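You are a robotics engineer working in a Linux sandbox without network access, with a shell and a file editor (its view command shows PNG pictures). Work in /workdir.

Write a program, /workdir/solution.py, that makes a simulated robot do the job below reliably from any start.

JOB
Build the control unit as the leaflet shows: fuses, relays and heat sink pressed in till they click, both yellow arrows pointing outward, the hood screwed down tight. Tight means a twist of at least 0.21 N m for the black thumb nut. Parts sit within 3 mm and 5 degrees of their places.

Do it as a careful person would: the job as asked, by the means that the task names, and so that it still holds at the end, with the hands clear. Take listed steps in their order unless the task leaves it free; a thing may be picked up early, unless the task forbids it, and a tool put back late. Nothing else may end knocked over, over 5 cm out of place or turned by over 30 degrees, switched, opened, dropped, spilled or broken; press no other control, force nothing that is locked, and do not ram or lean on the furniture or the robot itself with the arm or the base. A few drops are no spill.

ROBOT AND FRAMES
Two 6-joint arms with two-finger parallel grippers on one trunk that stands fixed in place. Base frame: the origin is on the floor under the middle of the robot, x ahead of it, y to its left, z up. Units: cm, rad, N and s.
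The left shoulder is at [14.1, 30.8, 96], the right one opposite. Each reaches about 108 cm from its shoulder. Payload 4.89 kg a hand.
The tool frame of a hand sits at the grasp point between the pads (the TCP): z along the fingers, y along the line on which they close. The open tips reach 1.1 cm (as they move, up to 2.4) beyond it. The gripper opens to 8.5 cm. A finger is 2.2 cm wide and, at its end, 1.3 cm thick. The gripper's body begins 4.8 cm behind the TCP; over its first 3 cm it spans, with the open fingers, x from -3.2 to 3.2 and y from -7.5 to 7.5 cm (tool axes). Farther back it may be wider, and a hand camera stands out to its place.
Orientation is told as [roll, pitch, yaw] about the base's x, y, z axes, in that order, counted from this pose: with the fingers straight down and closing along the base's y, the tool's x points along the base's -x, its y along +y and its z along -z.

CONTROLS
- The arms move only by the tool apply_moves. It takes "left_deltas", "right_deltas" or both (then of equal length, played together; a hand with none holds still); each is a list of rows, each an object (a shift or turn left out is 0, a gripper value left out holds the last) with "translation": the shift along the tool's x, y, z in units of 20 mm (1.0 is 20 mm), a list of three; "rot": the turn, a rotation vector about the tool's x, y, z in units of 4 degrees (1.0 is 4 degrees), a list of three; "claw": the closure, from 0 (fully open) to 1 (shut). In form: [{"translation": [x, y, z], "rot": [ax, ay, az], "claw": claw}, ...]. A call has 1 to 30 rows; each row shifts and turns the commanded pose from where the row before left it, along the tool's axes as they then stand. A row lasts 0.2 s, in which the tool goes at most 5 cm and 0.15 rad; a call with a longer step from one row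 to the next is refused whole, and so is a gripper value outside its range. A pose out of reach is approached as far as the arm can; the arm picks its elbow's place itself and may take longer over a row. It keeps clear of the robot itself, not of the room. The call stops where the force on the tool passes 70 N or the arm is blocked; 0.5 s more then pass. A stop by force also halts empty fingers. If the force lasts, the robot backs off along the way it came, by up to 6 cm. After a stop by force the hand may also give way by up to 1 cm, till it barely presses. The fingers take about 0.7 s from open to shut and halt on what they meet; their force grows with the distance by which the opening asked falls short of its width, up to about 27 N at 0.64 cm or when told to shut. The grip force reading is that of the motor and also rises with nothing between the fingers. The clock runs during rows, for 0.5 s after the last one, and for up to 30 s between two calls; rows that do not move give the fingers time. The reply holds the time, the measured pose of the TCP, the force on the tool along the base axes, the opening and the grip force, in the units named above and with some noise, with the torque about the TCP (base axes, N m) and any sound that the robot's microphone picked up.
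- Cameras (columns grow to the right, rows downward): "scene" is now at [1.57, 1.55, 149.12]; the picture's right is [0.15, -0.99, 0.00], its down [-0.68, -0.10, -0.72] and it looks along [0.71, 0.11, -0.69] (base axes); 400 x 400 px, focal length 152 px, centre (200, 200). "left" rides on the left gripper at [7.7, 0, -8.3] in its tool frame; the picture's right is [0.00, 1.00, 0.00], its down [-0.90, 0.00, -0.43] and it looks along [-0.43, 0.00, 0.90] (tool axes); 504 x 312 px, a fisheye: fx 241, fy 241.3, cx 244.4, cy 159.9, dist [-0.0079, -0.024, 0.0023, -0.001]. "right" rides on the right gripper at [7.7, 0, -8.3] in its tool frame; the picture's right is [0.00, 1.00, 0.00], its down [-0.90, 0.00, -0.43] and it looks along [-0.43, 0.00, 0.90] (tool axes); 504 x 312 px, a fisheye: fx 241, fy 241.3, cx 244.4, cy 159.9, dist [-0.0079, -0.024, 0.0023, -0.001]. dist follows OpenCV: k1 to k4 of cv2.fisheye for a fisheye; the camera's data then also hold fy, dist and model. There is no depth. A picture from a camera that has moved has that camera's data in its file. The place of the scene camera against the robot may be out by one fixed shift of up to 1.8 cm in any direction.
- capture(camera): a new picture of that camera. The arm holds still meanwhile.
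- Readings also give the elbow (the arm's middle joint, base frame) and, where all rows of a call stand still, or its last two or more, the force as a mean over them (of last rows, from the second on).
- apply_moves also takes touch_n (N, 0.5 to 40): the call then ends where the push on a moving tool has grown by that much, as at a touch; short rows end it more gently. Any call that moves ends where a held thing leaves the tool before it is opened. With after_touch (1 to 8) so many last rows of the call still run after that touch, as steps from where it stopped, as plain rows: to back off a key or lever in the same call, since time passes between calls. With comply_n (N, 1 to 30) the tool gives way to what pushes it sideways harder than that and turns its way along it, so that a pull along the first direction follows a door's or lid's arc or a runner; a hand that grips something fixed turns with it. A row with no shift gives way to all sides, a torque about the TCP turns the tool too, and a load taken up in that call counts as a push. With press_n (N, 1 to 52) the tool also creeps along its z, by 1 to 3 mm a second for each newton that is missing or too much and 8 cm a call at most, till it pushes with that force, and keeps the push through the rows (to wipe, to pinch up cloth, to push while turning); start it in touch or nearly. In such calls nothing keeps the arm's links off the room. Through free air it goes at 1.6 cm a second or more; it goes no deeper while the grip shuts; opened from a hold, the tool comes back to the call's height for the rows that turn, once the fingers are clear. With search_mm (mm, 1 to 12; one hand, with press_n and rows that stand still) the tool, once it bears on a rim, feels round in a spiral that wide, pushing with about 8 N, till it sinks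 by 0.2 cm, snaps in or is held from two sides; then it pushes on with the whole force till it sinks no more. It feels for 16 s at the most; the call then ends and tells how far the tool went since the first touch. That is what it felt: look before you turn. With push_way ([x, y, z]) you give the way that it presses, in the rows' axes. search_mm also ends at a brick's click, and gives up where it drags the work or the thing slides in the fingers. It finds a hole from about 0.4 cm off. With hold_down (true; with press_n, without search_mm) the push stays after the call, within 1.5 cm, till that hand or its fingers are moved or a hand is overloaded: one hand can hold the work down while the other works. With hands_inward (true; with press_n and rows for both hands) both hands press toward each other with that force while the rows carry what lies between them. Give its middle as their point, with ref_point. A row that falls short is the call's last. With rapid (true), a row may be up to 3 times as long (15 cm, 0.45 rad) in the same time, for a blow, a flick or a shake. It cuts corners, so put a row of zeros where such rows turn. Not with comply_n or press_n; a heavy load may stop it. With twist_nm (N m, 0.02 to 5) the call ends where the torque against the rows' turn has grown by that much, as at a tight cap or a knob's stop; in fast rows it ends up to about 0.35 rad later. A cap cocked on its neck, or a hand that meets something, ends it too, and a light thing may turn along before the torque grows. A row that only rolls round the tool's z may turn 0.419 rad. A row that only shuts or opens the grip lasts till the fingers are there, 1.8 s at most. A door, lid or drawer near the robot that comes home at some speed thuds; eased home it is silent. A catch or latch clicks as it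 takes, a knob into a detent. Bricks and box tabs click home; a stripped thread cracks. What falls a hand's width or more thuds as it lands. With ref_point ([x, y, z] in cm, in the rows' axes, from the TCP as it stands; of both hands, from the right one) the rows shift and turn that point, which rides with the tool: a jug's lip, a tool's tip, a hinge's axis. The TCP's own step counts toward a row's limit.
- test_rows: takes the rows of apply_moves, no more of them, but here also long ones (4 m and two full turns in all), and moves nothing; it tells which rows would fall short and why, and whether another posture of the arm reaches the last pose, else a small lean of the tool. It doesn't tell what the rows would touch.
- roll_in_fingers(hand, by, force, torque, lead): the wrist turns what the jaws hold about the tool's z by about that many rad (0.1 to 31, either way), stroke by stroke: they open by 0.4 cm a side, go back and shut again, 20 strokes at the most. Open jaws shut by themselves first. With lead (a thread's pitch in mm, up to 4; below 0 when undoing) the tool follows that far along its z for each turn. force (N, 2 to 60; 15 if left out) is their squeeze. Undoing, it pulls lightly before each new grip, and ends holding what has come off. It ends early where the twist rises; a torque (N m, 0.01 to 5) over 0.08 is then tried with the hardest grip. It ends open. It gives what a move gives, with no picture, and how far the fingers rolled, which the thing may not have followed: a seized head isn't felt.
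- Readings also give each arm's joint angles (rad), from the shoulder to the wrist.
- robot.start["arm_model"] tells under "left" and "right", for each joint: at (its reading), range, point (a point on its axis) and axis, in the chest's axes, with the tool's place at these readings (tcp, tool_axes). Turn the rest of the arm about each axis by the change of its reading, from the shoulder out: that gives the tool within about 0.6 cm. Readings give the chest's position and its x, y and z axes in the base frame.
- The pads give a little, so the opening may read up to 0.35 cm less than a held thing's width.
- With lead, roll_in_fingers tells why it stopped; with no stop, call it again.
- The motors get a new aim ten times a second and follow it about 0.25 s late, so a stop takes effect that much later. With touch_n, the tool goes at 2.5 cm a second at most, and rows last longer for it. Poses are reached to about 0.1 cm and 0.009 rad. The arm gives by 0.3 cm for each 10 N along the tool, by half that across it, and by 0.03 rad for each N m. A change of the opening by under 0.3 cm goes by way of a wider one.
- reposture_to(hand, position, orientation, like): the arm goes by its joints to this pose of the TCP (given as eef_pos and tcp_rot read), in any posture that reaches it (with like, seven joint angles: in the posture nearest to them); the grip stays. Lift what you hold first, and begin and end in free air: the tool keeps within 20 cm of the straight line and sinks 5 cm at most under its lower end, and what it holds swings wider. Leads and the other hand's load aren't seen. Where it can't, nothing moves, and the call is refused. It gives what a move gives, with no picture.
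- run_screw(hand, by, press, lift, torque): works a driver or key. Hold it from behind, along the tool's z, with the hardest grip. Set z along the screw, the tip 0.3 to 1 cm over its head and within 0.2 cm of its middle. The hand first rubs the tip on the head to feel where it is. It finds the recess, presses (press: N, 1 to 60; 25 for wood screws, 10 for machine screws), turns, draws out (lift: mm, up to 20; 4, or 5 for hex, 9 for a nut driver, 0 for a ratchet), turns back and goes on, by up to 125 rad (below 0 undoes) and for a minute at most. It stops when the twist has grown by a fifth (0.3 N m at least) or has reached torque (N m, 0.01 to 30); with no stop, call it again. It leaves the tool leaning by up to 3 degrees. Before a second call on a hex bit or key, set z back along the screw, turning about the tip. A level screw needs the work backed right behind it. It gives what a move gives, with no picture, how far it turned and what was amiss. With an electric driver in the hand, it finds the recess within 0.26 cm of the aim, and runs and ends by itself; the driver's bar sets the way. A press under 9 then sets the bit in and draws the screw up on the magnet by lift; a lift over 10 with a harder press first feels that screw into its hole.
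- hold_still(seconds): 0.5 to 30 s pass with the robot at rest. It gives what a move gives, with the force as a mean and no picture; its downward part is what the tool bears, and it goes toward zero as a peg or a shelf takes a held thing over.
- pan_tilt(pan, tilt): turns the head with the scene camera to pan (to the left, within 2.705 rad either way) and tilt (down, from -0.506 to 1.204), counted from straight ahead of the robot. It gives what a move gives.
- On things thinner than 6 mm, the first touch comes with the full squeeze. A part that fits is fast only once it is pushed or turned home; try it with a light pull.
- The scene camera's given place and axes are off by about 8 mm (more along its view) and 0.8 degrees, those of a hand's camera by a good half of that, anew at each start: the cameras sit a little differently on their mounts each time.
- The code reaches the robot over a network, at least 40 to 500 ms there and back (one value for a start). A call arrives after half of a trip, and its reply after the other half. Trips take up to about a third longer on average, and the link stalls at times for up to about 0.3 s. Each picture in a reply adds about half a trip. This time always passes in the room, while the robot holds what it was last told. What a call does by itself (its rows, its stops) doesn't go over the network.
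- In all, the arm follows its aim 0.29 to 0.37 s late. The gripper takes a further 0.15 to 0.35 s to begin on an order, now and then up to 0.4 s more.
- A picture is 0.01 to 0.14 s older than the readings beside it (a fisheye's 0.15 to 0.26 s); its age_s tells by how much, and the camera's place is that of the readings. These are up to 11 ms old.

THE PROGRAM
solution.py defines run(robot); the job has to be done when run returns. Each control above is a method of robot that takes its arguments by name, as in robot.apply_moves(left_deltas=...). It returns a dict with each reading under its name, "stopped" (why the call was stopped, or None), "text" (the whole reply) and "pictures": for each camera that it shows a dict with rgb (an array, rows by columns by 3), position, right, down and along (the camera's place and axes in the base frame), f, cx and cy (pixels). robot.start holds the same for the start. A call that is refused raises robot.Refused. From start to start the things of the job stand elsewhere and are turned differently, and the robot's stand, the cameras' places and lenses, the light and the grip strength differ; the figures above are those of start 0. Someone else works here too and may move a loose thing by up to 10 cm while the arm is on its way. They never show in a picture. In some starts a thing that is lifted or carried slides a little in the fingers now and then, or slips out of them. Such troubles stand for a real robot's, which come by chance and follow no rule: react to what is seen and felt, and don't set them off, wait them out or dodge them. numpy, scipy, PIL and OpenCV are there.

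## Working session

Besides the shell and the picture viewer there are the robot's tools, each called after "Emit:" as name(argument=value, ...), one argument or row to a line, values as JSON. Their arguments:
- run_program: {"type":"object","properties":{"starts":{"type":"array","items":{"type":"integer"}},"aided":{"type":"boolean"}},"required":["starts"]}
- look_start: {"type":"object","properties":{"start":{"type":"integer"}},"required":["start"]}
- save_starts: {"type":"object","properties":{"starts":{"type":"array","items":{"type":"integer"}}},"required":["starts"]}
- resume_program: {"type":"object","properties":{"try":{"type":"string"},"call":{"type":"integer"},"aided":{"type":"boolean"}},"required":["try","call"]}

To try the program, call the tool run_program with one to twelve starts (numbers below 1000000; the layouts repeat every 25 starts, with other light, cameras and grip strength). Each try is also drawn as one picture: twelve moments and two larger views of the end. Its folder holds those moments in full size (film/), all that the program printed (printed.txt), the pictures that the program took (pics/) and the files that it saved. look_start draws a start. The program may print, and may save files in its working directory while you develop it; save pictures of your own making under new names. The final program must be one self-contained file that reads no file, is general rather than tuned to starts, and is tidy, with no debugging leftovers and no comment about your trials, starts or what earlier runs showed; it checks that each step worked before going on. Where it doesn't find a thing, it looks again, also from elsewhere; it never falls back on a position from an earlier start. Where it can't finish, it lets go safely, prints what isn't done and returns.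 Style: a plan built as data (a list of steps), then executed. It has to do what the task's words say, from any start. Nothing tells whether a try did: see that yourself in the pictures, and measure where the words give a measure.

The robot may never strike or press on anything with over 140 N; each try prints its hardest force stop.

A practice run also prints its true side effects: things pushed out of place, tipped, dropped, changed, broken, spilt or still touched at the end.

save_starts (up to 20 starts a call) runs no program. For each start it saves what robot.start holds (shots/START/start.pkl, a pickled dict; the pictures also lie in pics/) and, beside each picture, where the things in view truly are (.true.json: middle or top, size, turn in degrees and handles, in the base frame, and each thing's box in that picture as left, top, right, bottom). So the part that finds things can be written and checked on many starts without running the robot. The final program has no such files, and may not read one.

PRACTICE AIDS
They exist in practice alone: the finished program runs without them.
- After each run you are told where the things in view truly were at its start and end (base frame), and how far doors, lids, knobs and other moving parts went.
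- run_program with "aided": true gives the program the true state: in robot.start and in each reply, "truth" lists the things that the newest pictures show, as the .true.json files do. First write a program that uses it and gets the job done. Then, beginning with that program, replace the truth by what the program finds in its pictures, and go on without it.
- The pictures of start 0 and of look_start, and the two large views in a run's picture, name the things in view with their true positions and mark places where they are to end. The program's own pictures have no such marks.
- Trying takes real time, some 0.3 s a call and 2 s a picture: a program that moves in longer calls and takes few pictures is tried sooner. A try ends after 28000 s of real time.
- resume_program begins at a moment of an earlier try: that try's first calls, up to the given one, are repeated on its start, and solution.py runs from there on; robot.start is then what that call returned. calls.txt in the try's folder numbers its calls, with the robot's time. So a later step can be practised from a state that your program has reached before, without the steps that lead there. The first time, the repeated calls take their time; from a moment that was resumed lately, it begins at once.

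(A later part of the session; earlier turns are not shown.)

Emit:
run_program(
  starts=[123,125,126,127,128,130,133,135,136,101,107,114],
  aided=true,
)

```text
start 123: the program ran to its end; ended at 608 s after 272 calls; force stops 0; side effects: none; picture: runs/019_start123/film.png
truly, at the start (base frame, cm): control board middle [76.6, 50.8, 75.4], turned 3.0 degrees; white spacer middle [70.4, 38.4, 74.6], turned -16.0 degrees; cooling fan middle [77.3, 3.8, 76.5], turned 120.0 degrees; mains inlet middle [65.8, -20.9, 75.6], turned -23.0 degrees; clear hood middle [90.9, -7.5, 78.7], turned -104.0 degrees; cartridge fuse middle [93.9, 38.9, 75.3], turned -64.0 degrees; cartridge fuse middle [98.2, 41.0, 75.3], turned -64.0 degrees; plug-in relay middle [97.4, 50.9, 75.2], turned -51.0 degrees; plug-in relay middle [88.8, 12.4, 75.2], turned 71.0 degrees; heat sink middle [86.4, 25.3, 75.2], turned 10.0 degrees; black thumb nut middle [69.2, -2.2, 74.9], turned 177.0 degrees; black thumb nut middle [60.2, 24.1, 74.9], turned 154.0 degrees; steel chassis middle [74.7, 21.0, 77.9], turned -90.0 degrees
truly, at the end (base frame, cm): control board middle [74.7, 21.1, 77.3], turned -90.0 degrees; white spacer middle [78.7, 27.0, 75.3], turned -106.0 degrees; white spacer middle [70.7, 27.1, 75.3], turned -90.0 degrees; white spacer middle [78.7, 15.0, 75.3], turned -1.0 degrees; cooling fan middle [77.3, 3.8, 76.5], turned 120.0 degrees; mains inlet middle [65.8, -20.9, 75.6], turned -23.0 degrees; clear hood middle [90.9, -7.5, 78.7], turned -104.0 degrees; cartridge fuse middle [94.1, 39.0, 75.3], turned -64.0 degrees; cartridge fuse middle [98.5, 41.1, 75.3], turned -64.0 degrees; plug-in relay middle [97.4, 50.9, 75.2], turned -51.0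 degrees; plug-in relay middle [88.8, 12.4, 75.2], turned 71.0 degrees; heat sink middle [92.5, 18.1, 75.2], turned 25.0 degrees; black thumb nut middle [69.2, -2.2, 74.9], turned 177.0 degrees; black thumb nut middle [60.2, 24.1, 74.9], turned 154.0 degrees; blue power relay middle [69.0, -66.6, 76.7], turned 180.0 degrees
Stopped: the fuse is not where it was.
Not fitted: fuse, fuse, sink, relay, relay, inlet, fan, hood, nut, nut.
missed-spacer |spa t2.05 p0.57 p0.08 |spa t0.05 |spa t1.99 p0.31 |spa t0.08 |boa t0.08 |fus touch0.47 TROUBLE(the fingers met something above the fuse) TROUBLE(the fuse is not where it was) TROUBLE(the fuse is not where it was) TROUBLE(the fuse is not where it was) TROUBLE(the fuse is not where it was) TROUBLE(the fuse is not where it was)
real 730 s, cpu 82 s, calls 272, pictures 96, clock 608.2

start 125: the program ran to its end; ended at 1150 s after 413 calls; force stops 0; side effects: none; picture: runs/019_start125/film.png
truly, at the start (base frame, cm): control board middle [69.8, 59.3, 75.4], turned -97.0 degrees; white spacer middle [95.2, 61.9, 74.6], turned 132.0 degrees; white spacer middle [63.1, 30.8, 74.6], turned -152.0 degrees; white spacer middle [69.1, 4.0, 74.6], turned -19.0 degrees; cooling fan middle [94.8, 14.2, 76.5], turned -135.0 degrees; mains inlet middle [72.5, -6.0, 75.6], turned 159.0 degrees; clear hood middle [92.1, -0.2, 78.7], turned 3.0 degrees; cartridge fuse middle [88.3, 38.5, 75.3], turned -62.0 degrees; cartridge fuse middle [92.6, 40.7, 75.3], turned -62.0 degrees; plug-in relay middle [68.5, 46.6, 75.2], turned -58.0 degrees; plug-in relay middle [86.5, 60.1, 75.2], turned -119.0 degrees; heat sink middle [80.0, 57.9, 75.2], turned 130.0 degrees; black thumb nut middle [70.6, 12.3, 74.9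], turned 65.0 degrees; black thumb nut middle [72.5, -13.0, 74.9], turned -89.0 degrees; steel chassis middle [74.7, 31.0, 77.9], turned -90.0 degrees
truly, at the end (base frame, cm): control board middle [74.7, 31.0, 77.3], turned -90.0 degrees; cooling fan middle [74.7, 40.8, 77.2], turned -90.0 degrees; mains inlet middle [74.6, 21.4, 76.3], turned -90.0 degrees; clear hood middle [74.6, 31.0, 79.4], turned 90.0 degrees; cartridge fuse middle [74.2, 27.3, 77.0], turned -90.0 degrees; cartridge fuse middle [71.7, 27.3, 77.0], turned -90.0 degrees; plug-in relay middle [76.7, 35.9, 77.3], turned 90.0 degrees; plug-in relay middle [72.7, 35.9, 77.3], turned -90.0 degrees; heat sink middle [77.6, 27.6, 77.3], turned 90.0 degrees; black thumb nut middle [70.2, 39.8, 81.4], turned 63.0 degrees; black thumb nut middle [79.1, 22.2, 81.4], turned -88.0 degrees; blue power relay middle [69.0, -56.6, 76.7], turned 180.0 degrees
The control unit is built.
|spa t0.06 |spa t0.09 |spa down t0.10 |spa t0.05 |boa t0.09 |fus t0.40 p0.16 p-0.03 snap p-0.13 |fus t0.34 p0.20 snap p-0.10 |sin snap t0.05 |rel snap t0.08 |rel snap t0.10 |inl t0.09 |fan down t1.11 p0.07 |hoo t0.12 |nut t1.22 p0.71 r37.7 |nut t0.70 r38.1
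real 1310 s, cpu 91 s, calls 413, pictures 123, clock 1149.7

start 126: the program ran to its end; ended at 1354 s after 485 calls; force stops 0; side effects: none; picture: runs/019_start126/film.png
truly, at the start (base frame, cm): control board middle [71.5, 42.7, 75.4], turned -162.0 degrees; white spacer middle [63.2, 19.8, 74.6], turned -39.0 degrees; white spacer middle [85.5, 38.9, 74.6], turned 48.0 degrees; white spacer middle [68.9, -5.2, 74.6], turned -135.0 degrees; white spacer middle [89.0, 28.2, 74.6], turned -63.0 degrees; cooling fan middle [90.5, 10.6, 76.5], turned -164.0 degrees; mains inlet middle [85.7, -2.9, 75.6], turned -20.0 degrees; clear hood middle [103.7, -11.1, 78.7], turned 60.0 degrees; cartridge fuse middle [92.5, 38.0, 75.3], turned -81.0 degrees; cartridge fuse middle [97.2, 38.7, 75.3], turned -81.0 degrees; plug-in relay middle [99.3, 45.5, 75.2], turned -116.0 degrees; plug-in relay middle [80.9, 52.9, 75.2], turned 141.0 degrees; heat sink middle [91.8, 47.2, 75.2], turned -4.0 degrees; black thumb nut middle [71.6, -0.6, 74.9], turned 11.0 degrees; black thumb nut middle [76.7, -9.7, 74.9], turned -107.0 degrees; steel chassis middle [74.7, 21.0, 77.9], turned -90.0 degrees
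truly, at the end (base frame, cm): control board middle [74.7, 21.0, 77.3], turned -89.0 degrees; cooling fan middle [74.6, 30.9, 77.2], turned -90.0 degrees; mains inlet middle [74.7, 11.5, 76.3], turned -90.0 degrees; clear hood middle [74.7, 21.2, 79.4], turned 90.0 degrees; cartridge fuse middle [74.2, 17.5, 77.0], turned -89.0 degrees; cartridge fuse middle [71.7, 17.3, 76.9], turned 91.0 degrees; plug-in relay middle [72.6, 25.9, 77.3], turned 90.0 degrees; plug-in relay middle [76.6, 25.9, 77.3], turned 90.0 degrees; heat sink middle [77.6, 17.7, 77.3], turned -90.0 degrees; black thumb nut middle [70.2, 29.9, 81.4], turned 13.0 degrees; black thumb nut middle [79.1, 12.3, 81.4], turned -121.0 degrees; blue power relay middle [69.0, -66.6, 76.7], turned 180.0 degrees
The control unit is built.
|spa TROUBLE(the spacer has slipped out) fell [ 1.9 -7.6  0.5] tilt 90 t2.19 p2.17 p2.15 probe t2.21 p2.20 p2.20 probe t2.16 p2.15 p1.83 probe t2.19 p2.18 p2.17 probe t2.17 p2.13 p2.12 probe t2.19 p2.17 p2.18 probe t1.88 p1.37 p0.06 RELOOK RELOOK |spa t0.06 |spa t0.08 |spa t0.07 |boa t0.28 |fus t0.39 snap p-0.02 |fus t0.36 p0.25 snap p-0.06 |sin snap t0.08 |rel snap t0.08 |rel down snap t0.10 |inl t0.09 |fan t0.07 |hoo t0.11 |nut SLID-0.40 t1.28 p0.77 r38.0 |nut t0.72 r38.0
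real 1519 s, cpu 101 s, calls 485, pictures 147, clock 1354.3

start 127: the program ran to its end; ended at 1328 s after 460 calls; force stops 0; side effects: none; picture: runs/019_start127/film.png
truly, at the start (base frame, cm): control board middle [48.5, -20.5, 75.4], turned 169.0 degrees; white spacer middle [54.6, -8.8, 74.6], turned 32.0 degrees; white spacer middle [92.7, -59.3, 74.6], turned -5.0 degrees; white spacer middle [89.9, -44.0, 74.6], turned 98.0 degrees; cooling fan middle [91.5, -29.9, 76.5], turned 60.0 degrees; mains inlet middle [87.0, -53.1, 75.6], turned 172.0 degrees; clear hood middle [105.5, -43.2, 78.7], turned -39.0 degrees; cartridge fuse middle [69.5, -16.9, 75.3], turned -38.0 degrees; cartridge fuse middle [72.4, -13.1, 75.3], turned -38.0 degrees; plug-in relay middle [73.4, -4.1, 75.2], turned 100.0 degrees; heat sink middle [63.5, -22.5, 75.2], turned 76.0 degrees; black thumb nut middle [91.0, -67.4, 74.9], turned 118.0 degrees; black thumb nut middle [98.8, -75.9, 74.9], turned 130.0 degrees; fuse rest middle [70.9, -15.1, 74.6], turned -38.0 degrees; steel chassis middle [73.3, -38.4, 77.9], turned -45.0 degrees
truly, at the end (base frame, cm): control board middle [73.3, -38.3, 77.3], turned -45.0 degrees; white spacer middle [71.9, -31.3, 75.3], turned 19.0 degrees; white spacer middle [66.3, -37.0, 75.3], turned 67.0 degrees; white spacer middle [80.5, -39.7, 75.3], turned -127.0 degrees; cooling fan middle [66.4, -31.4, 77.2], turned -45.0 degrees; mains inlet middle [80.1, -45.2, 76.3], turned -45.0 degrees; clear hood middle [73.4, -38.4, 79.4], turned -44.0 degrees; cartridge fuse middle [75.6, -41.2, 77.0], turned -45.0 degrees; cartridge fuse middle [73.8, -43.0, 77.0], turned -45.0 degrees; plug-in relay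 middle [71.3, -33.4, 77.3], turned 135.0 degrees; heat sink middle [77.8, -38.6, 77.3], turned -44.0 degrees; black thumb nut middle [64.0, -35.3, 81.4], turned 97.0 degrees; black thumb nut middle [82.7, -41.4, 81.4], turned 117.0 degrees
The control unit is built.
|spa t0.05 |spa t2.14 p2.08 p0.08 |spa t2.03 p0.88 p0.06 |spa t2.07 p1.07 p0.09 |boa t0.88 p0.07 |fus t0.36 p0.22 snap p-0.09 |fus t0.35 p0.10 snap p-0.10 |sin t0.51 snap p0.06 |rel TROUBLE(the relay is not where it was) down t0.65 p0.62 p0.60 p0.58 p0.47 probe snap t0.04 |rel t0.54 snap p0.06 |inl t0.08 |fan t0.06 |hoo t0.13 |nut t1.31 p1.09 p0.68 r38.0 |nut down t0.67 r38.0
real 1392 s, cpu 77 s, calls 460, pictures 135, clock 1327.6

start 128: the program ran to its end; ended at 1172 s after 446 calls; force stops 0; side effects: none; picture: runs/019_start128/film.png
truly, at the start (base frame, cm): control board middle [70.4, 64.7, 75.4], turned -119.0 degrees; white spacer middle [69.1, 43.0, 74.6], turned 54.0 degrees; white spacer middle [63.3, 46.5, 74.6], turned 45.0 degrees; cooling fan middle [64.8, -10.0, 76.5], turned -73.0 degrees; mains inlet middle [72.8, -4.7, 75.6], turned -112.0 degrees; clear hood middle [91.2, -6.8, 78.7], turned -96.0 degrees; cartridge fuse middle [81.4, 47.3, 75.3], turned -106.0 degrees; cartridge fuse middle [86.0, 46.0, 75.3], turned -106.0 degrees; plug-in relay middle [97.1, 58.7, 75.2], turned 47.0 degrees; plug-in relay middle [87.8, 33.5, 75.2], turned -169.0 degrees; heat sink middle [81.8, 56.4, 75.2], turned -179.0 degrees; black thumb nut middle [69.7, 0.4, 74.9], turned -175.0 degrees; black thumb nut middle [87.5, 9.1, 74.9], turned -162.0 degrees
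truly, at the end (base frame, cm): control board middle [74.8, 26.0, 77.3], turned -89.0 degrees; cooling fan middle [74.7, 35.8, 77.2], turned -89.0 degrees; mains inlet middle [74.9, 16.4, 76.3], turned -89.0 degrees; clear hood middle [74.9, 26.1, 79.4], turned -89.0 degrees; cartridge fuse middle [74.3, 22.4, 77.0], turned 91.0 degrees; cartridge fuse middle [71.8, 22.3, 77.0], turned 91.0 degrees; plug-in relay middle [72.8, 30.8, 77.3], turned 90.0 degrees; plug-in relay middle [76.8, 30.9, 77.3], turned -89.0 degrees; heat sink middle [77.7, 22.6, 77.3], turned 90.0 degrees; black thumb nut middle [79.3, 17.3, 81.4], turned -174.0 degrees; black thumb nut middle [70.3, 34.8, 81.4], turned -166.0 degrees; blue power relay middle [69.0, -61.6, 76.7], turned 180.0 degrees
The control unit is built.
|spa t2.02 p0.17 |spa t2.11 p0.52 p0.08 |spa t0.08 |spa t0.04 |boa SLID0.45 t0.10 |fus t0.47 p0.28 snap p-0.06 |fus t0.40 p0.23 snap p-0.06 |sin t0.50 snap p0.05 |rel snap t0.07 |rel down snap t0.07 |inl t0.88 p0.05 |fan t0.10 |hoo t0.13 |nut t0.70 r38.0 |nut t0.70 r38.0
real 1325 s, cpu 92 s, calls 446, pictures 140, clock 1171.8

start 130: the program ran to its end; ended at 1345 s after 464 calls; force stops 0; side effects: none; picture: runs/019_start130/film.png
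truly, at the start (base frame, cm): control board middle [73.3, 54.6, 75.4], turned -167.0 degrees; white spacer middle [84.8, 20.2, 74.6], turned 87.0 degrees; white spacer middle [89.4, 30.4, 74.6], turned 98.0 degrees; white spacer middle [70.2, 3.0, 74.6], turned 164.0 degrees; white spacer middle [83.6, 47.4, 74.6], turned -149.0 degrees; cooling fan middle [70.5, -22.1, 76.5], turned -46.0 degrees; mains inlet middle [90.2, -15.6, 75.6], turned 91.0 degrees; clear hood middle [93.9, 3.2, 78.7], turned 86.0 degrees; cartridge fuse middle [87.8, 41.4, 75.3], turned -92.0 degrees; cartridge fuse middle [92.6, 41.2, 75.3], turned -92.0 degrees; plug-in relay middle [81.2, 40.5, 75.2], turned -88.0 degrees; plug-in relay middle [66.8, 43.3, 75.2], turned -99.0 degrees; heat sink middle [91.4, 55.0, 75.2], turned -2.0 degrees; black thumb nut middle [67.2, -12.8, 74.9], turned 35.0 degrees; black thumb nut middle [74.4, -0.1, 74.9], turned -78.0 degrees; steel chassis middle [74.7, 21.0, 77.9], turned -90.0 degrees
truly, at the end (base frame, cm): control board middle [74.7, 21.1, 77.3], turned -90.0 degrees; cooling fan middle [74.6, 30.8, 77.2], turned -90.0 degrees; mains inlet middle [74.6, 11.4, 76.3], turned -90.0 degrees; clear hood middle [74.7, 21.0, 79.4], turned 90.0 degrees; cartridge fuse middle [74.2, 17.5, 77.0], turned 90.0 degrees; cartridge fuse middle [71.7, 17.5, 77.0], turned 90.0 degrees; plug-in relay middle [76.7, 26.0, 77.3], turned 90.0 degrees; plug-in relay middle [72.7, 26.0, 77.3], turned 90.0 degrees; heat sink middle [77.6, 17.7, 77.3], turned -90.0 degrees; black thumb nut middle [79.1, 12.2, 81.4], turned 19.0 degrees; black thumb nut middle [70.2, 29.8, 81.4], turned -85.0 degrees; blue power relay middle [69.0, -66.6, 76.7], turned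 180.0 degrees
The control unit is built.
|spa t2.05 p1.30 p0.03 |spa t2.02 p0.46 p0.07 |spa t0.06 |spa t2.03 p0.07 |boa t0.08 |fus t0.34 p0.22 snap p-0.11 |fus t0.39 p0.06 p-0.01 snap p-0.13 RELOOK |sin t0.56 p0.53 p0.51 p0.51 p0.49 probe t0.40 p0.36 p-0.00 snap p-0.16 |rel t0.66 p0.62 snap p0.05 |rel snap t0.11 |inl down t0.09 |fan t0.07 |hoo t0.11 |nut t0.72 r38.0 |nut t0.70 r37.9
real 1511 s, cpu 113 s, calls 464, pictures 139, clock 1345.0

start 133: the program ran to its end; ended at 2148 s after 1036 calls; force stops 0; side effects: none; picture: runs/019_start133/film.png
truly, at the start (base frame, cm): control board middle [75.8, 52.1, 75.4], turned 86.0 degrees; white spacer middle [64.4, 21.8, 74.6], turned -102.0 degrees; cooling fan middle [75.4, -13.2, 76.5], turned 22.0 degrees; mains inlet middle [65.3, -10.3, 75.6], turned 141.0 degrees; clear hood middle [94.3, -6.8, 78.7], turned 93.0 degrees; cartridge fuse middle [86.9, 48.0, 75.3], turned -97.0 degrees; cartridge fuse middle [91.6, 47.4, 75.3], turned -97.0 degrees; plug-in relay middle [79.5, 73.7, 75.2], turned 118.0 degrees; plug-in relay middle [95.6, 71.7, 75.2], turned -171.0 degrees; heat sink middle [70.8, 63.7, 75.2], turned 130.0 degrees; black thumb nut middle [93.0, 25.8, 74.9], turned -139.0 degrees; black thumb nut middle [73.0, 9.5, 74.9], turned -57.0 degrees
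truly, at the end (base frame, cm): control board middle [75.8, 52.1, 75.4], turned 86.0 degrees; white spacer middle [70.7, 36.9, 75.3], turned 98.0 degrees; white spacer middle [76.8, 30.8, 75.3], turned 17.0 degrees; white spacer middle [70.8, 25.0, 75.3], turned -89.0 degrees; cooling fan middle [75.4, -13.2, 76.5], turned 22.0 degrees; mains inlet middle [65.3, -10.3, 75.6], turned 141.0 degrees; clear hood middle [94.3, -6.8, 78.7], turned 93.0 degrees; cartridge fuse middle [86.9, 48.0, 75.3], turned -97.0 degrees; cartridge fuse middle [91.6, 47.4, 75.3], turned -97.0 degrees; plug-in relay middle [79.5, 73.7, 75.2], turned 118.0 degrees; plug-in relay middle [95.6, 71.7, 75.2], turned -171.0 degrees; black thumb nut middle [93.0, 25.8, 74.9], turned -139.0 degrees; black thumb nut middle [73.0, 9.5, 74.9], turned -57.0 degrees; blue power relay middle [69.0, -56.6, 76.7], turned 180.0 degrees
Stopped: no spacer is in sight.
Not fitted: spacer, board, fuse, fuse, sink, relay, relay, inlet, fan, hood, nut, nut.
|spa TROUBLE(the spacer is not where it was) t0.08 |spa t2.14 p2.06 p0.10 |spa TROUBLE(the spacer has slipped out) fell [0.3 2.  1.3] tilt 90 t0.07 |spa TROUBLE(no spacer is in sight) TROUBLE(no spacer is in sight) TROUBLE(no spacer is in sight) TROUBLE(no spacer is in sight) TROUBLE(no spacer is in sight) TROUBLE(no spacer is in sight)
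real 2370 s, cpu 656 s, calls 1036, pictures 477, clock 2147.9

start 135: the program ran to its end; ended at 2306 s after 1185 calls; force stops 0; side effects: none; picture: runs/019_start135/film.png
truly, at the start (base frame, cm): control board middle [56.0, -22.3, 75.4], turned 66.0 degrees; white spacer middle [78.1, -20.1, 74.6], turned -141.0 degrees; white spacer middle [67.4, -49.0, 74.6], turned -135.0 degrees; white spacer middle [80.0, -10.9, 74.6], turned 115.0 degrees; cooling fan middle [89.1, -64.7, 76.5], turned -16.0 degrees; mains inlet middle [94.7, -36.4, 75.6], turned 15.0 degrees; clear hood middle [103.8, -52.6, 78.7], turned 45.0 degrees; cartridge fuse middle [65.6, -12.6, 75.3], turned -46.0 degrees; cartridge fuse middle [69.1, -9.2, 75.3], turned -46.0 degrees; plug-in relay middle [86.9, -21.7, 75.2], turned -82.0 degrees; plug-in relay middle [60.4, -2.4, 75.2], turned 133.0 degrees; heat sink middle [70.2, 2.8, 75.2], turned 76.0 degrees; black thumb nut middle [83.0, -56.4, 74.9], turned 19.0 degrees; steel chassis middle [73.3, -38.4, 77.9], turned -45.0 degrees; fuse rest middle [67.3, -10.9, 74.6], turned -46.0 degrees
truly, at the end (base frame, cm): control board middle [56.0, -22.3, 75.4], turned 66.0 degrees; white spacer middle [66.3, -37.0, 75.3], turned -148.0 degrees; white spacer middle [80.4, -39.8, 75.3], turned 71.0 degrees; cooling fan middle [89.1, -64.7, 76.5], turned -16.0 degrees; mains inlet middle [94.7, -36.4, 75.6], turned 15.0 degrees; clear hood middle [103.8, -52.6, 78.7], turned 45.0 degrees; cartridge fuse middle [65.6, -12.6, 75.3], turned -46.0 degrees; cartridge fuse middle [69.1, -9.2, 75.3], turned -46.0 degrees; plug-in relay middle [86.9, -21.7, 75.2], turned -82.0 degrees; plug-in relay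 middle [60.4, -2.4, 75.2], turned 133.0 degrees; heat sink middle [70.2, 2.8, 75.2], turned 76.0 degrees; black thumb nut middle [92.2, -71.0, 74.9], turned -132.0 degrees; black thumb nut middle [83.0, -56.4, 74.9], turned 19.0 degrees
Stopped: no spacer is in sight.
Not fitted: spacer, board, fuse, fuse, sink, relay, relay, inlet, fan, hood, nut, nut.
|spa t0.11 |spa TROUBLE(the spacer has slipped out) fell [2.7 0.5 1.2] tilt 0 down t0.06 |spa t2.04 p0.07 |spa TROUBLE(no spacer is in sight) TROUBLE(no spacer is in sight) TROUBLE(no spacer is in sight) TROUBLE(no spacer is in sight) TROUBLE(no spacer is in sight) TROUBLE(no spacer is in sight)
real 2428 s, cpu 545 s, calls 1185, pictures 554, clock 2306.1

start 136: the program ran to its end; ended at 577 s after 253 calls; force stops 0; side effects: none; picture: runs/019_start136/film.png
truly, at the start (base frame, cm): control board middle [49.2, -21.4, 75.4], turned -42.0 degrees; white spacer middle [54.9, -10.0, 74.6], turned 77.0 degrees; cooling fan middle [107.4, -63.7, 76.5], turned -90.0 degrees; mains inlet middle [93.3, -56.1, 75.6], turned 89.0 degrees; clear hood middle [108.2, -41.5, 78.7], turned 134.0 degrees; cartridge fuse middle [74.3, -20.4, 75.3], turned -44.0 degrees; plug-in relay middle [62.8, -10.5, 75.2], turned -88.0 degrees; plug-in relay middle [89.1, -21.0, 75.2], turned -31.0 degrees; heat sink middle [61.3, -25.3, 75.2], turned 37.0 degrees; black thumb nut middle [67.2, -46.6, 74.9], turned 27.0 degrees; black thumb nut middle [91.5, -30.9, 74.9], turned 168.0 degrees; fuse rest middle [76.0, -18.7, 74.6], turned -44.0 degrees; steel chassis middle [73.3, -38.4, 77.9], turned -45.0 degrees
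truly, at the end (base frame, cm): control board middle [78.8, -30.6, 75.8], turned -49.0 degrees; white spacer middle [71.9, -31.4, 75.3], turned 65.0 degrees; white spacer middle [80.4, -39.8, 75.3], turned 133.0 degrees; white spacer middle [66.3, -37.0, 75.3], turned 93.0 degrees; white spacer middle [74.7, -45.4, 75.3], turned 9.0 degrees; cooling fan middle [107.4, -63.7, 76.5], turned -90.0 degrees; mains inlet middle [93.3, -56.1, 75.6], turned 89.0 degrees; clear hood middle [108.2, -41.5, 78.7], turned 134.0 degrees; cartridge fuse middle [80.9, -33.7, 75.8], turned -48.0 degrees; cartridge fuse middle [77.7, -16.9, 75.3], turned -44.0 degrees; plug-in relay middle [62.8, -10.5, 75.2], turned -88.0 degrees; plug-in relay middle [89.1, -21.0, 75.2], turned -31.0 degrees; heat sink middle [61.3, -25.3, 75.2], turned 37.0 degrees; black thumb nut middle [67.2, -46.6, 74.9], turned 27.0 degrees; black thumb nut middle [91.5, -30.9, 74.9], turned 168.0 degrees
Stopped: the fingers met something above the fuse.
Not fitted: fuse, fuse, sink, relay, relay, inlet, fan, hood, nut, nut.
|spa TROUBLE(the spacer is not where it was) t0.02 |spa down t0.08 |spa t0.07 |spa t0.06 |boa t0.07 |fus t0.41 p0.37 p0.15 p-0.10 p-0.20 probe TROUBLE(stopped in row 3 (right hand): the force on the to) down touch0.71 TROUBLE(the fingers met something above the fuse) TROUBLE(the fuse is not where it was) TROUBLE(the fuse is not where it was) TROUBLE(the fuse is not where it was) touch1.34 TROUBLE(the fingers met something above the fuse)
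real 689 s, cpu 85 s, calls 253, pictures 75, clock 576.6

start 101: the program ran to its end; ended at 1273 s after 451 calls; force stops 0; side effects: none; picture: runs/019_start101/film.png
truly, at the start (base frame, cm): control board middle [71.5, 42.7, 75.4], turned -162.0 degrees; white spacer middle [63.2, 19.8, 74.6], turned -39.0 degrees; white spacer middle [85.5, 38.9, 74.6], turned 48.0 degrees; white spacer middle [68.9, -5.2, 74.6], turned -135.0 degrees; white spacer middle [89.0, 28.2, 74.6], turned -63.0 degrees; cooling fan middle [90.5, 10.6, 76.5], turned -164.0 degrees; mains inlet middle [85.7, -2.9, 75.6], turned -20.0 degrees; clear hood middle [103.7, -11.1, 78.7], turned 60.0 degrees; cartridge fuse middle [92.5, 38.0, 75.3], turned -81.0 degrees; cartridge fuse middle [97.2, 38.7, 75.3], turned -81.0 degrees; plug-in relay middle [99.3, 45.5, 75.2], turned -116.0 degrees; plug-in relay middle [80.9, 52.9, 75.2], turned 141.0 degrees; heat sink middle [91.8, 47.2, 75.2], turned -4.0 degrees; black thumb nut middle [71.6, -0.6, 74.9], turned 11.0 degrees; black thumb nut middle [76.7, -9.7, 74.9], turned -107.0 degrees; steel chassis middle [74.7, 21.0, 77.9], turned -90.0 degrees
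truly, at the end (base frame, cm): control board middle [74.6, 21.0, 77.3], turned -89.0 degrees; cooling fan middle [74.4, 30.8, 77.2], turned -90.0 degrees; mains inlet middle [74.6, 11.4, 76.3], turned -89.0 degrees; clear hood middle [74.4, 21.0, 79.4], turned -90.0 degrees; cartridge fuse middle [74.1, 17.3, 77.0], turned -89.0 degrees; cartridge fuse middle [71.6, 17.3, 77.0], turned 91.0 degrees; plug-in relay middle [72.5, 25.8, 77.3], turned 90.0 degrees; plug-in relay middle [76.5, 25.9, 77.3], turned 90.0 degrees; heat sink middle [77.5, 17.6, 77.3], turned -90.0 degrees; black thumb nut middle [79.0, 12.3, 81.4], turned 0.0 degrees; black thumb nut middle [70.0, 29.8, 81.4], turned -130.0 degrees; blue power relay middle [69.0, -66.6, 76.7], turned 180.0 degrees
The control unit is built.
|spa t0.44 p0.05 |spa t2.08 p0.68 p0.02 |spa t0.08 |spa t0.05 |boa t0.07 |fus t0.35 p0.21 snap p-0.12 |fus t0.39 p0.19 snap p-0.19 |sin snap t0.09 |rel snap t0.08 |rel down t0.85 snap p0.32 |inl t0.24 |fan t0.10 |hoo TROUBLE(the hood has slipped out) fell [26.3 23.8  4.7] tilt 0 TROUBLE(the hood has slipped out) fell [20.4 20.5  4.7] tilt 0 t1.88 p0.52 p0.51 probe SLID0.35 t0.19 |nut t1.24 p0.66 r38.0 |nut t1.39 p1.38 p0.81 r47.5
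real 1445 s, cpu 93 s, calls 451, pictures 134, clock 1272.8

start 107: the program ran to its end; ended at 1626 s after 771 calls; force stops 0; side effects: none; picture: runs/019_start107/film.png
truly, at the start (base frame, cm): control board middle [73.9, 45.8, 75.4], turned 48.0 degrees; white spacer middle [60.5, 37.8, 74.6], turned 14.0 degrees; white spacer middle [61.7, 17.5, 74.6], turned -36.0 degrees; cooling fan middle [66.5, -9.9, 76.5], turned 135.0 degrees; mains inlet middle [91.7, 22.8, 75.6], turned -56.0 degrees; clear hood middle [90.2, -12.3, 78.7], turned 170.0 degrees; cartridge fuse middle [88.7, 33.3, 75.3], turned -109.0 degrees; cartridge fuse middle [93.3, 31.7, 75.3], turned -109.0 degrees; plug-in relay middle [102.2, 50.2, 75.2], turned 142.0 degrees; plug-in relay middle [81.1, 62.4, 75.2], turned -89.0 degrees; heat sink middle [91.3, 52.4, 75.2], turned 112.0 degrees; black thumb nut middle [67.0, -26.8, 74.9], turned -152.0 degrees; black thumb nut middle [66.3, 0.8, 74.9], turned -127.0 degrees; steel chassis middle [74.7, 21.0, 77.9], turned -90.0 degrees
truly, at the end (base frame, cm): control board middle [73.9, 45.8, 75.4], turned 48.0 degrees; white spacer middle [70.7, 15.0, 75.3], turned 50.0 degrees; white spacer middle [70.8, 27.0, 75.3], turned -82.0 degrees; cooling fan middle [66.5, -9.9, 76.5], turned 135.0 degrees; mains inlet middle [91.7, 22.8, 75.6], turned -56.0 degrees; clear hood middle [90.2, -12.3, 78.7], turned 170.0 degrees; cartridge fuse middle [88.7, 33.3, 75.3], turned -109.0 degrees; cartridge fuse middle [93.3, 31.7, 75.3], turned -109.0 degrees; plug-in relay middle [102.2, 50.2, 75.2], turned 142.0 degrees; plug-in relay middle [81.1, 62.4, 75.2], turned -89.0 degrees; heat sink middle [91.3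, 52.4, 75.2], turned 112.0 degrees; black thumb nut middle [67.0, -26.8, 74.9], turned -152.0 degrees; black thumb nut middle [66.3, 0.8, 74.9], turned -127.0 degrees; blue power relay middle [69.0, -66.6, 76.7], turned 180.0 degrees
Stopped: no spacer is in sight.
Not fitted: spacer, board, fuse, fuse, sink, relay, relay, inlet, fan, hood, nut, nut.
|spa t2.09 p0.57 p0.06 |spa down t0.07 |spa TROUBLE(the spacer has slipped out) fell [4.8 3.1 1.3] tilt 0 down t2.09 p1.53 p0.07 |spa TROUBLE(no spacer is in sight) TROUBLE(no spacer is in sight) TROUBLE(no spacer is in sight) TROUBLE(no spacer is in sight) TROUBLE(no spacer is in sight) TROUBLE(no spacer is in sight)
real 1778 s, cpu 408 s, calls 771, pictures 336, clock 1625.5

start 114: the program ran to its end; ended at 1178 s after 401 calls; force stops 0; side effects: none; picture: runs/019_start114/film.png
truly, at the start (base frame, cm): control board middle [69.5, 5.0, 75.4], turned 10.0 degrees; white spacer middle [71.3, -49.8, 74.6], turned -60.0 degrees; white spacer middle [55.4, -23.0, 74.6], turned 26.0 degrees; white spacer middle [72.7, -13.2, 74.6], turned 155.0 degrees; cooling fan middle [76.2, -56.1, 76.5], turned -133.0 degrees; mains inlet middle [91.0, -67.6, 75.6], turned 124.0 degrees; clear hood middle [105.7, -46.4, 78.7], turned -52.0 degrees; cartridge fuse middle [62.1, -13.0, 75.3], turned -45.0 degrees; cartridge fuse middle [65.5, -9.5, 75.3], turned -45.0 degrees; plug-in relay middle [82.2, -15.9, 75.2], turned 142.0 degrees; plug-in relay middle [84.7, -30.5, 75.2], turned 5.0 degrees; heat sink middle [77.3, -24.1, 75.2], turned 73.0 degrees; black thumb nut middle [108.9, -67.1, 74.9], turned 49.0 degrees; black thumb nut middle [104.3, -63.6, 74.9], turned -124.0 degrees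; fuse rest middle [63.7, -11.3, 74.6], turned -45.0 degrees; steel chassis middle [73.3, -38.4, 77.9], turned -45.0 degrees
truly, at the end (base frame, cm): control board middle [73.4, -38.3, 77.3], turned -45.0 degrees; white spacer middle [66.3, -36.9, 75.3], turned -76.0 degrees; white spacer middle [71.9, -31.2, 75.3], turned 22.0 degrees; white spacer middle [74.7, -45.3, 75.3], turned -118.0 degrees; white spacer middle [80.4, -39.7, 75.3], turned 125.0 degrees; cooling fan middle [66.3, -31.4, 77.2], turned -45.0 degrees; mains inlet middle [80.1, -45.1, 76.3], turned -45.0 degrees; clear hood middle [73.3, -38.2, 79.4], turned -45.0 degrees; cartridge fuse middle [75.6, -41.2, 77.0], turned -45.0 degrees; cartridge fuse middle [73.9, -43.0, 77.0], turned -45.0 degrees; plug-in relay middle [68.5, -36.3, 77.3], turned 136.0 degrees; plug-in relay middle [71.3, -33.4, 77.3], turned -45.0 degrees; heat sink middle [77.8, -38.7, 77.3], turned -44.0 degrees; black thumb nut middle [82.6, -41.4, 81.4], turned 34.0 degrees
The control unit is built.
|spa t0.06 |spa t0.08 |spa t0.06 |spa t0.06 |boa t0.08 |fus t0.35 p0.21 snap p-0.07 |fus t0.38 p0.23 snap p-0.08 |sin snap t0.06 |rel snap t0.10 |rel snap t0.10 |inl t0.08 |fan t0.09 |hoo SLID0.50 t0.15 |nut down t1.29 p0.71 r38.2 |nut down t0.69 r38.0
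real 1264 s, cpu 67 s, calls 401, pictures 118, clock 1178.4
```

```bash
cd /workdir && sed -n '/step 5 fuse/,$p' runs/019_start136/dev.txt | cut -c1-250 | head -32; echo; sed -n '/step 5 fuse/,$p' runs/019_start123/dev.txt | cut -c1-220 | head -16
```

```text
======== step 5 fuse cpu 61
[180 403s hover fuse] hover fan 0.9/-1 
[180 403s hover fuse] grasp right 1.000 0.350 0.766
[183 410s close fuse] close look 0.451 [0.001 0.029 0.    0.    0.    0.006] truth-est [-0.08  0.01 -0.1 ] yaw -0.3 tilt 9
[186 416s close fuse] gripped 1.010 [-0.9  0.5 -0.9] [-0.031 -0.043 -0.011 -0.004 -0.001  0.002]
[188 418s held fuse] hold 1.010 0.249 -0.150 0.000 truth-est [ 0.05 -0.03  0.06] yaw -0.2 tilt 4
[190 424s seat fuse] hold 1.010 0.273 -0.050 0.000 truth-est [-0.02 -0.02  0.06] yaw -0.1 tilt 6
[190 424s seat fuse] host 0.300 0.657 [ 0.06  -0.07   0.     0.     0.     0.002] truth-est [-0.02  0.   -0.07] yaw -0.2 tilt 0
[190 424s seat fuse] align [ 0.113 -0.107  0.    -0.001 -0.001  0.   ]
[192 426s seat fuse] hold 1.010 0.357 -0.050 0.000 truth-est [-0.02  0.02  0.04] yaw -0.2 tilt 6
[192 426s seat fuse] host 0.300 0.649 [-0.034  0.01   0.     0.     0.    -0.002] truth-est [ 0.01 -0.01 -0.07] yaw -0.1 tilt 0
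[192 426s seat fuse] align [ 0.009 -0.079  0.    -0.    -0.001 -0.002]
[194 429s seat fuse] hold 1.010 0.235 -0.050 0.000 truth-est [-0.04 -0.08  0.04] yaw -0.1 tilt 6
[194 429s seat fuse] host 0.300 0.650 [0.005 0.002 0.    0.    0.    0.001] truth-est [ 0.   -0.01 -0.07] yaw -0.1 tilt 0
[194 429s seat fuse] align [-0.047  0.051  0.    -0.001 -0.001 -0.   ]
[195 432s seat fuse] lowered 0.412 [0.1 0.6 0.3] tq: [0.0, -0.01, -0.04] | w: 1.01 | ff: 23.5
[196 435s seat fuse] pressed 9 0.372 [-1.7  0.3  9.1] mf: [-2.4, 0.57, 8.62] | tq: [0.05, 0.06, -0.03] | w: 1.01 | ff: 24.0
[197 438s seat fuse] pressed 14 0.150 [-0.9  0.2 13.1] mf: [-1.52, 1.02, 12.52] | tq: [-0.02, 0.02, -0.01] | w: 1.01 | ff: 23.8
[198 441s seat fuse] pressed 19 -0.099 [-2.7  0.2 19.1] mf: [-1.92, 0.35, 17.76] | tq: [0.02, 0.05, 0.02] | w: 1.01 | ff: 24.3
[199 445s seat fuse] pressed 24 -0.198 [-4.   1.  23.8] mf: [-3.33, 0.7, 23.03] | tq: [0.1, 0.12, 0.0] | w: 1.01 | ff: 23.8
[200 446s seat fuse] TROUBLE stopped in row 3: TOUCH
[202 449s seat fuse] spot [ 81.018 -32.99   74.637] -0.783
[204 456s seat fuse] down [-0.038  0.03  -1.012 -0.001 -0.001 -0.   ]
[209 464s hover fuse] hover fan 0.9/-1; **MISSED fuse [ 74.4 -20.4  77.4]; **MISSED fuse [ 75.6 -41.3  78.4]; **MISSED fuse [ 75.6 -41.5  78.4]; **MISSED board [ 78.7 -30.   74.4] 
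[209 464s hover fuse] grasp right 1.000 0.350 0.619
[212 475s close fuse] close look 0.251 [-0.388 -0.259  0.     0.     0.    -0.019] truth-est [-0.08  0.11  1.26] yaw 0.6 tilt 10
[214 479s close fuse] TROUBLE the fingers met something above the fuse
[220 491s hover fuse] hover **MISSED board [ 78.7 -30.5  74. ]; fan 0.9/-1; fuse 0.8/-1; fuse 0.7/-3 
[220 491s hover fuse] grasp right 1.000 0.350 0.603
[223 501s close fuse] close look 0.206 [-0.23  -0.401  0.     0.     0.    -0.038] truth-est [-0.47  0.45  1.16] yaw -0.7 tilt 12
[223 501s close fuse] TROUBLE the fuse is not where it was
[229 514s hover fuse] hover **MISSED board [ 78.7 -30.5  74. ]; fan 0.9/-1; fuse 0.9/-3 

======== step 5 fuse cpu 78
[221 488s hover fuse] hover fuse 1.2/-0; **MISSED sink [92.5 18.1 74. ] 
[221 488s hover fuse] grasp left 1.000 0.350 1.312
[224 495s close fuse] close look 0.223 [-0.092  0.209  0.     0.     0.     0.016] truth-est [-1.11  0.02  0.82] yaw -1.0 tilt 9
[226 499s close fuse] TROUBLE the fingers met something above the fuse
[232 511s hover fuse] hover fuse 0.9/-1; **MISSED sink [92.5 18.1 74. ] 
[232 511s hover fuse] grasp left 1.000 0.350 1.297
[235 519s close fuse] close look 0.169 [0.245 0.196 0.    0.    0.    0.004] truth-est [-1.15 -0.08  0.82] yaw -1.2 tilt 63
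[235 519s close fuse] TROUBLE the fuse is not where it was
[241 532s hover fuse] hover fuse 0.9/-1; **MISSED sink [92.5 18.1 74. ] 
[241 532s hover fuse] grasp left 1.000 0.350 1.297
[244 539s close fuse] close look 0.191 [ 0.203  0.314  0.     0.     0.    -0.015] truth-est [-1.11 -0.19  0.82] yaw -0.1 tilt 63
[244 539s close fuse] TROUBLE the fuse is not where it was
[250 553s hover fuse] hover fuse 0.9/-1; **MISSED sink [92.5 18.1 74. ] 
[250 553s hover fuse] grasp left 1.000 0.350 1.297
[253 560s close fuse] close look 0.186 [ 0.255  0.146  0.     0.     0.    -0.011] truth-est [-1.16 -0.03  0.82] yaw -0.3 tilt 63
```

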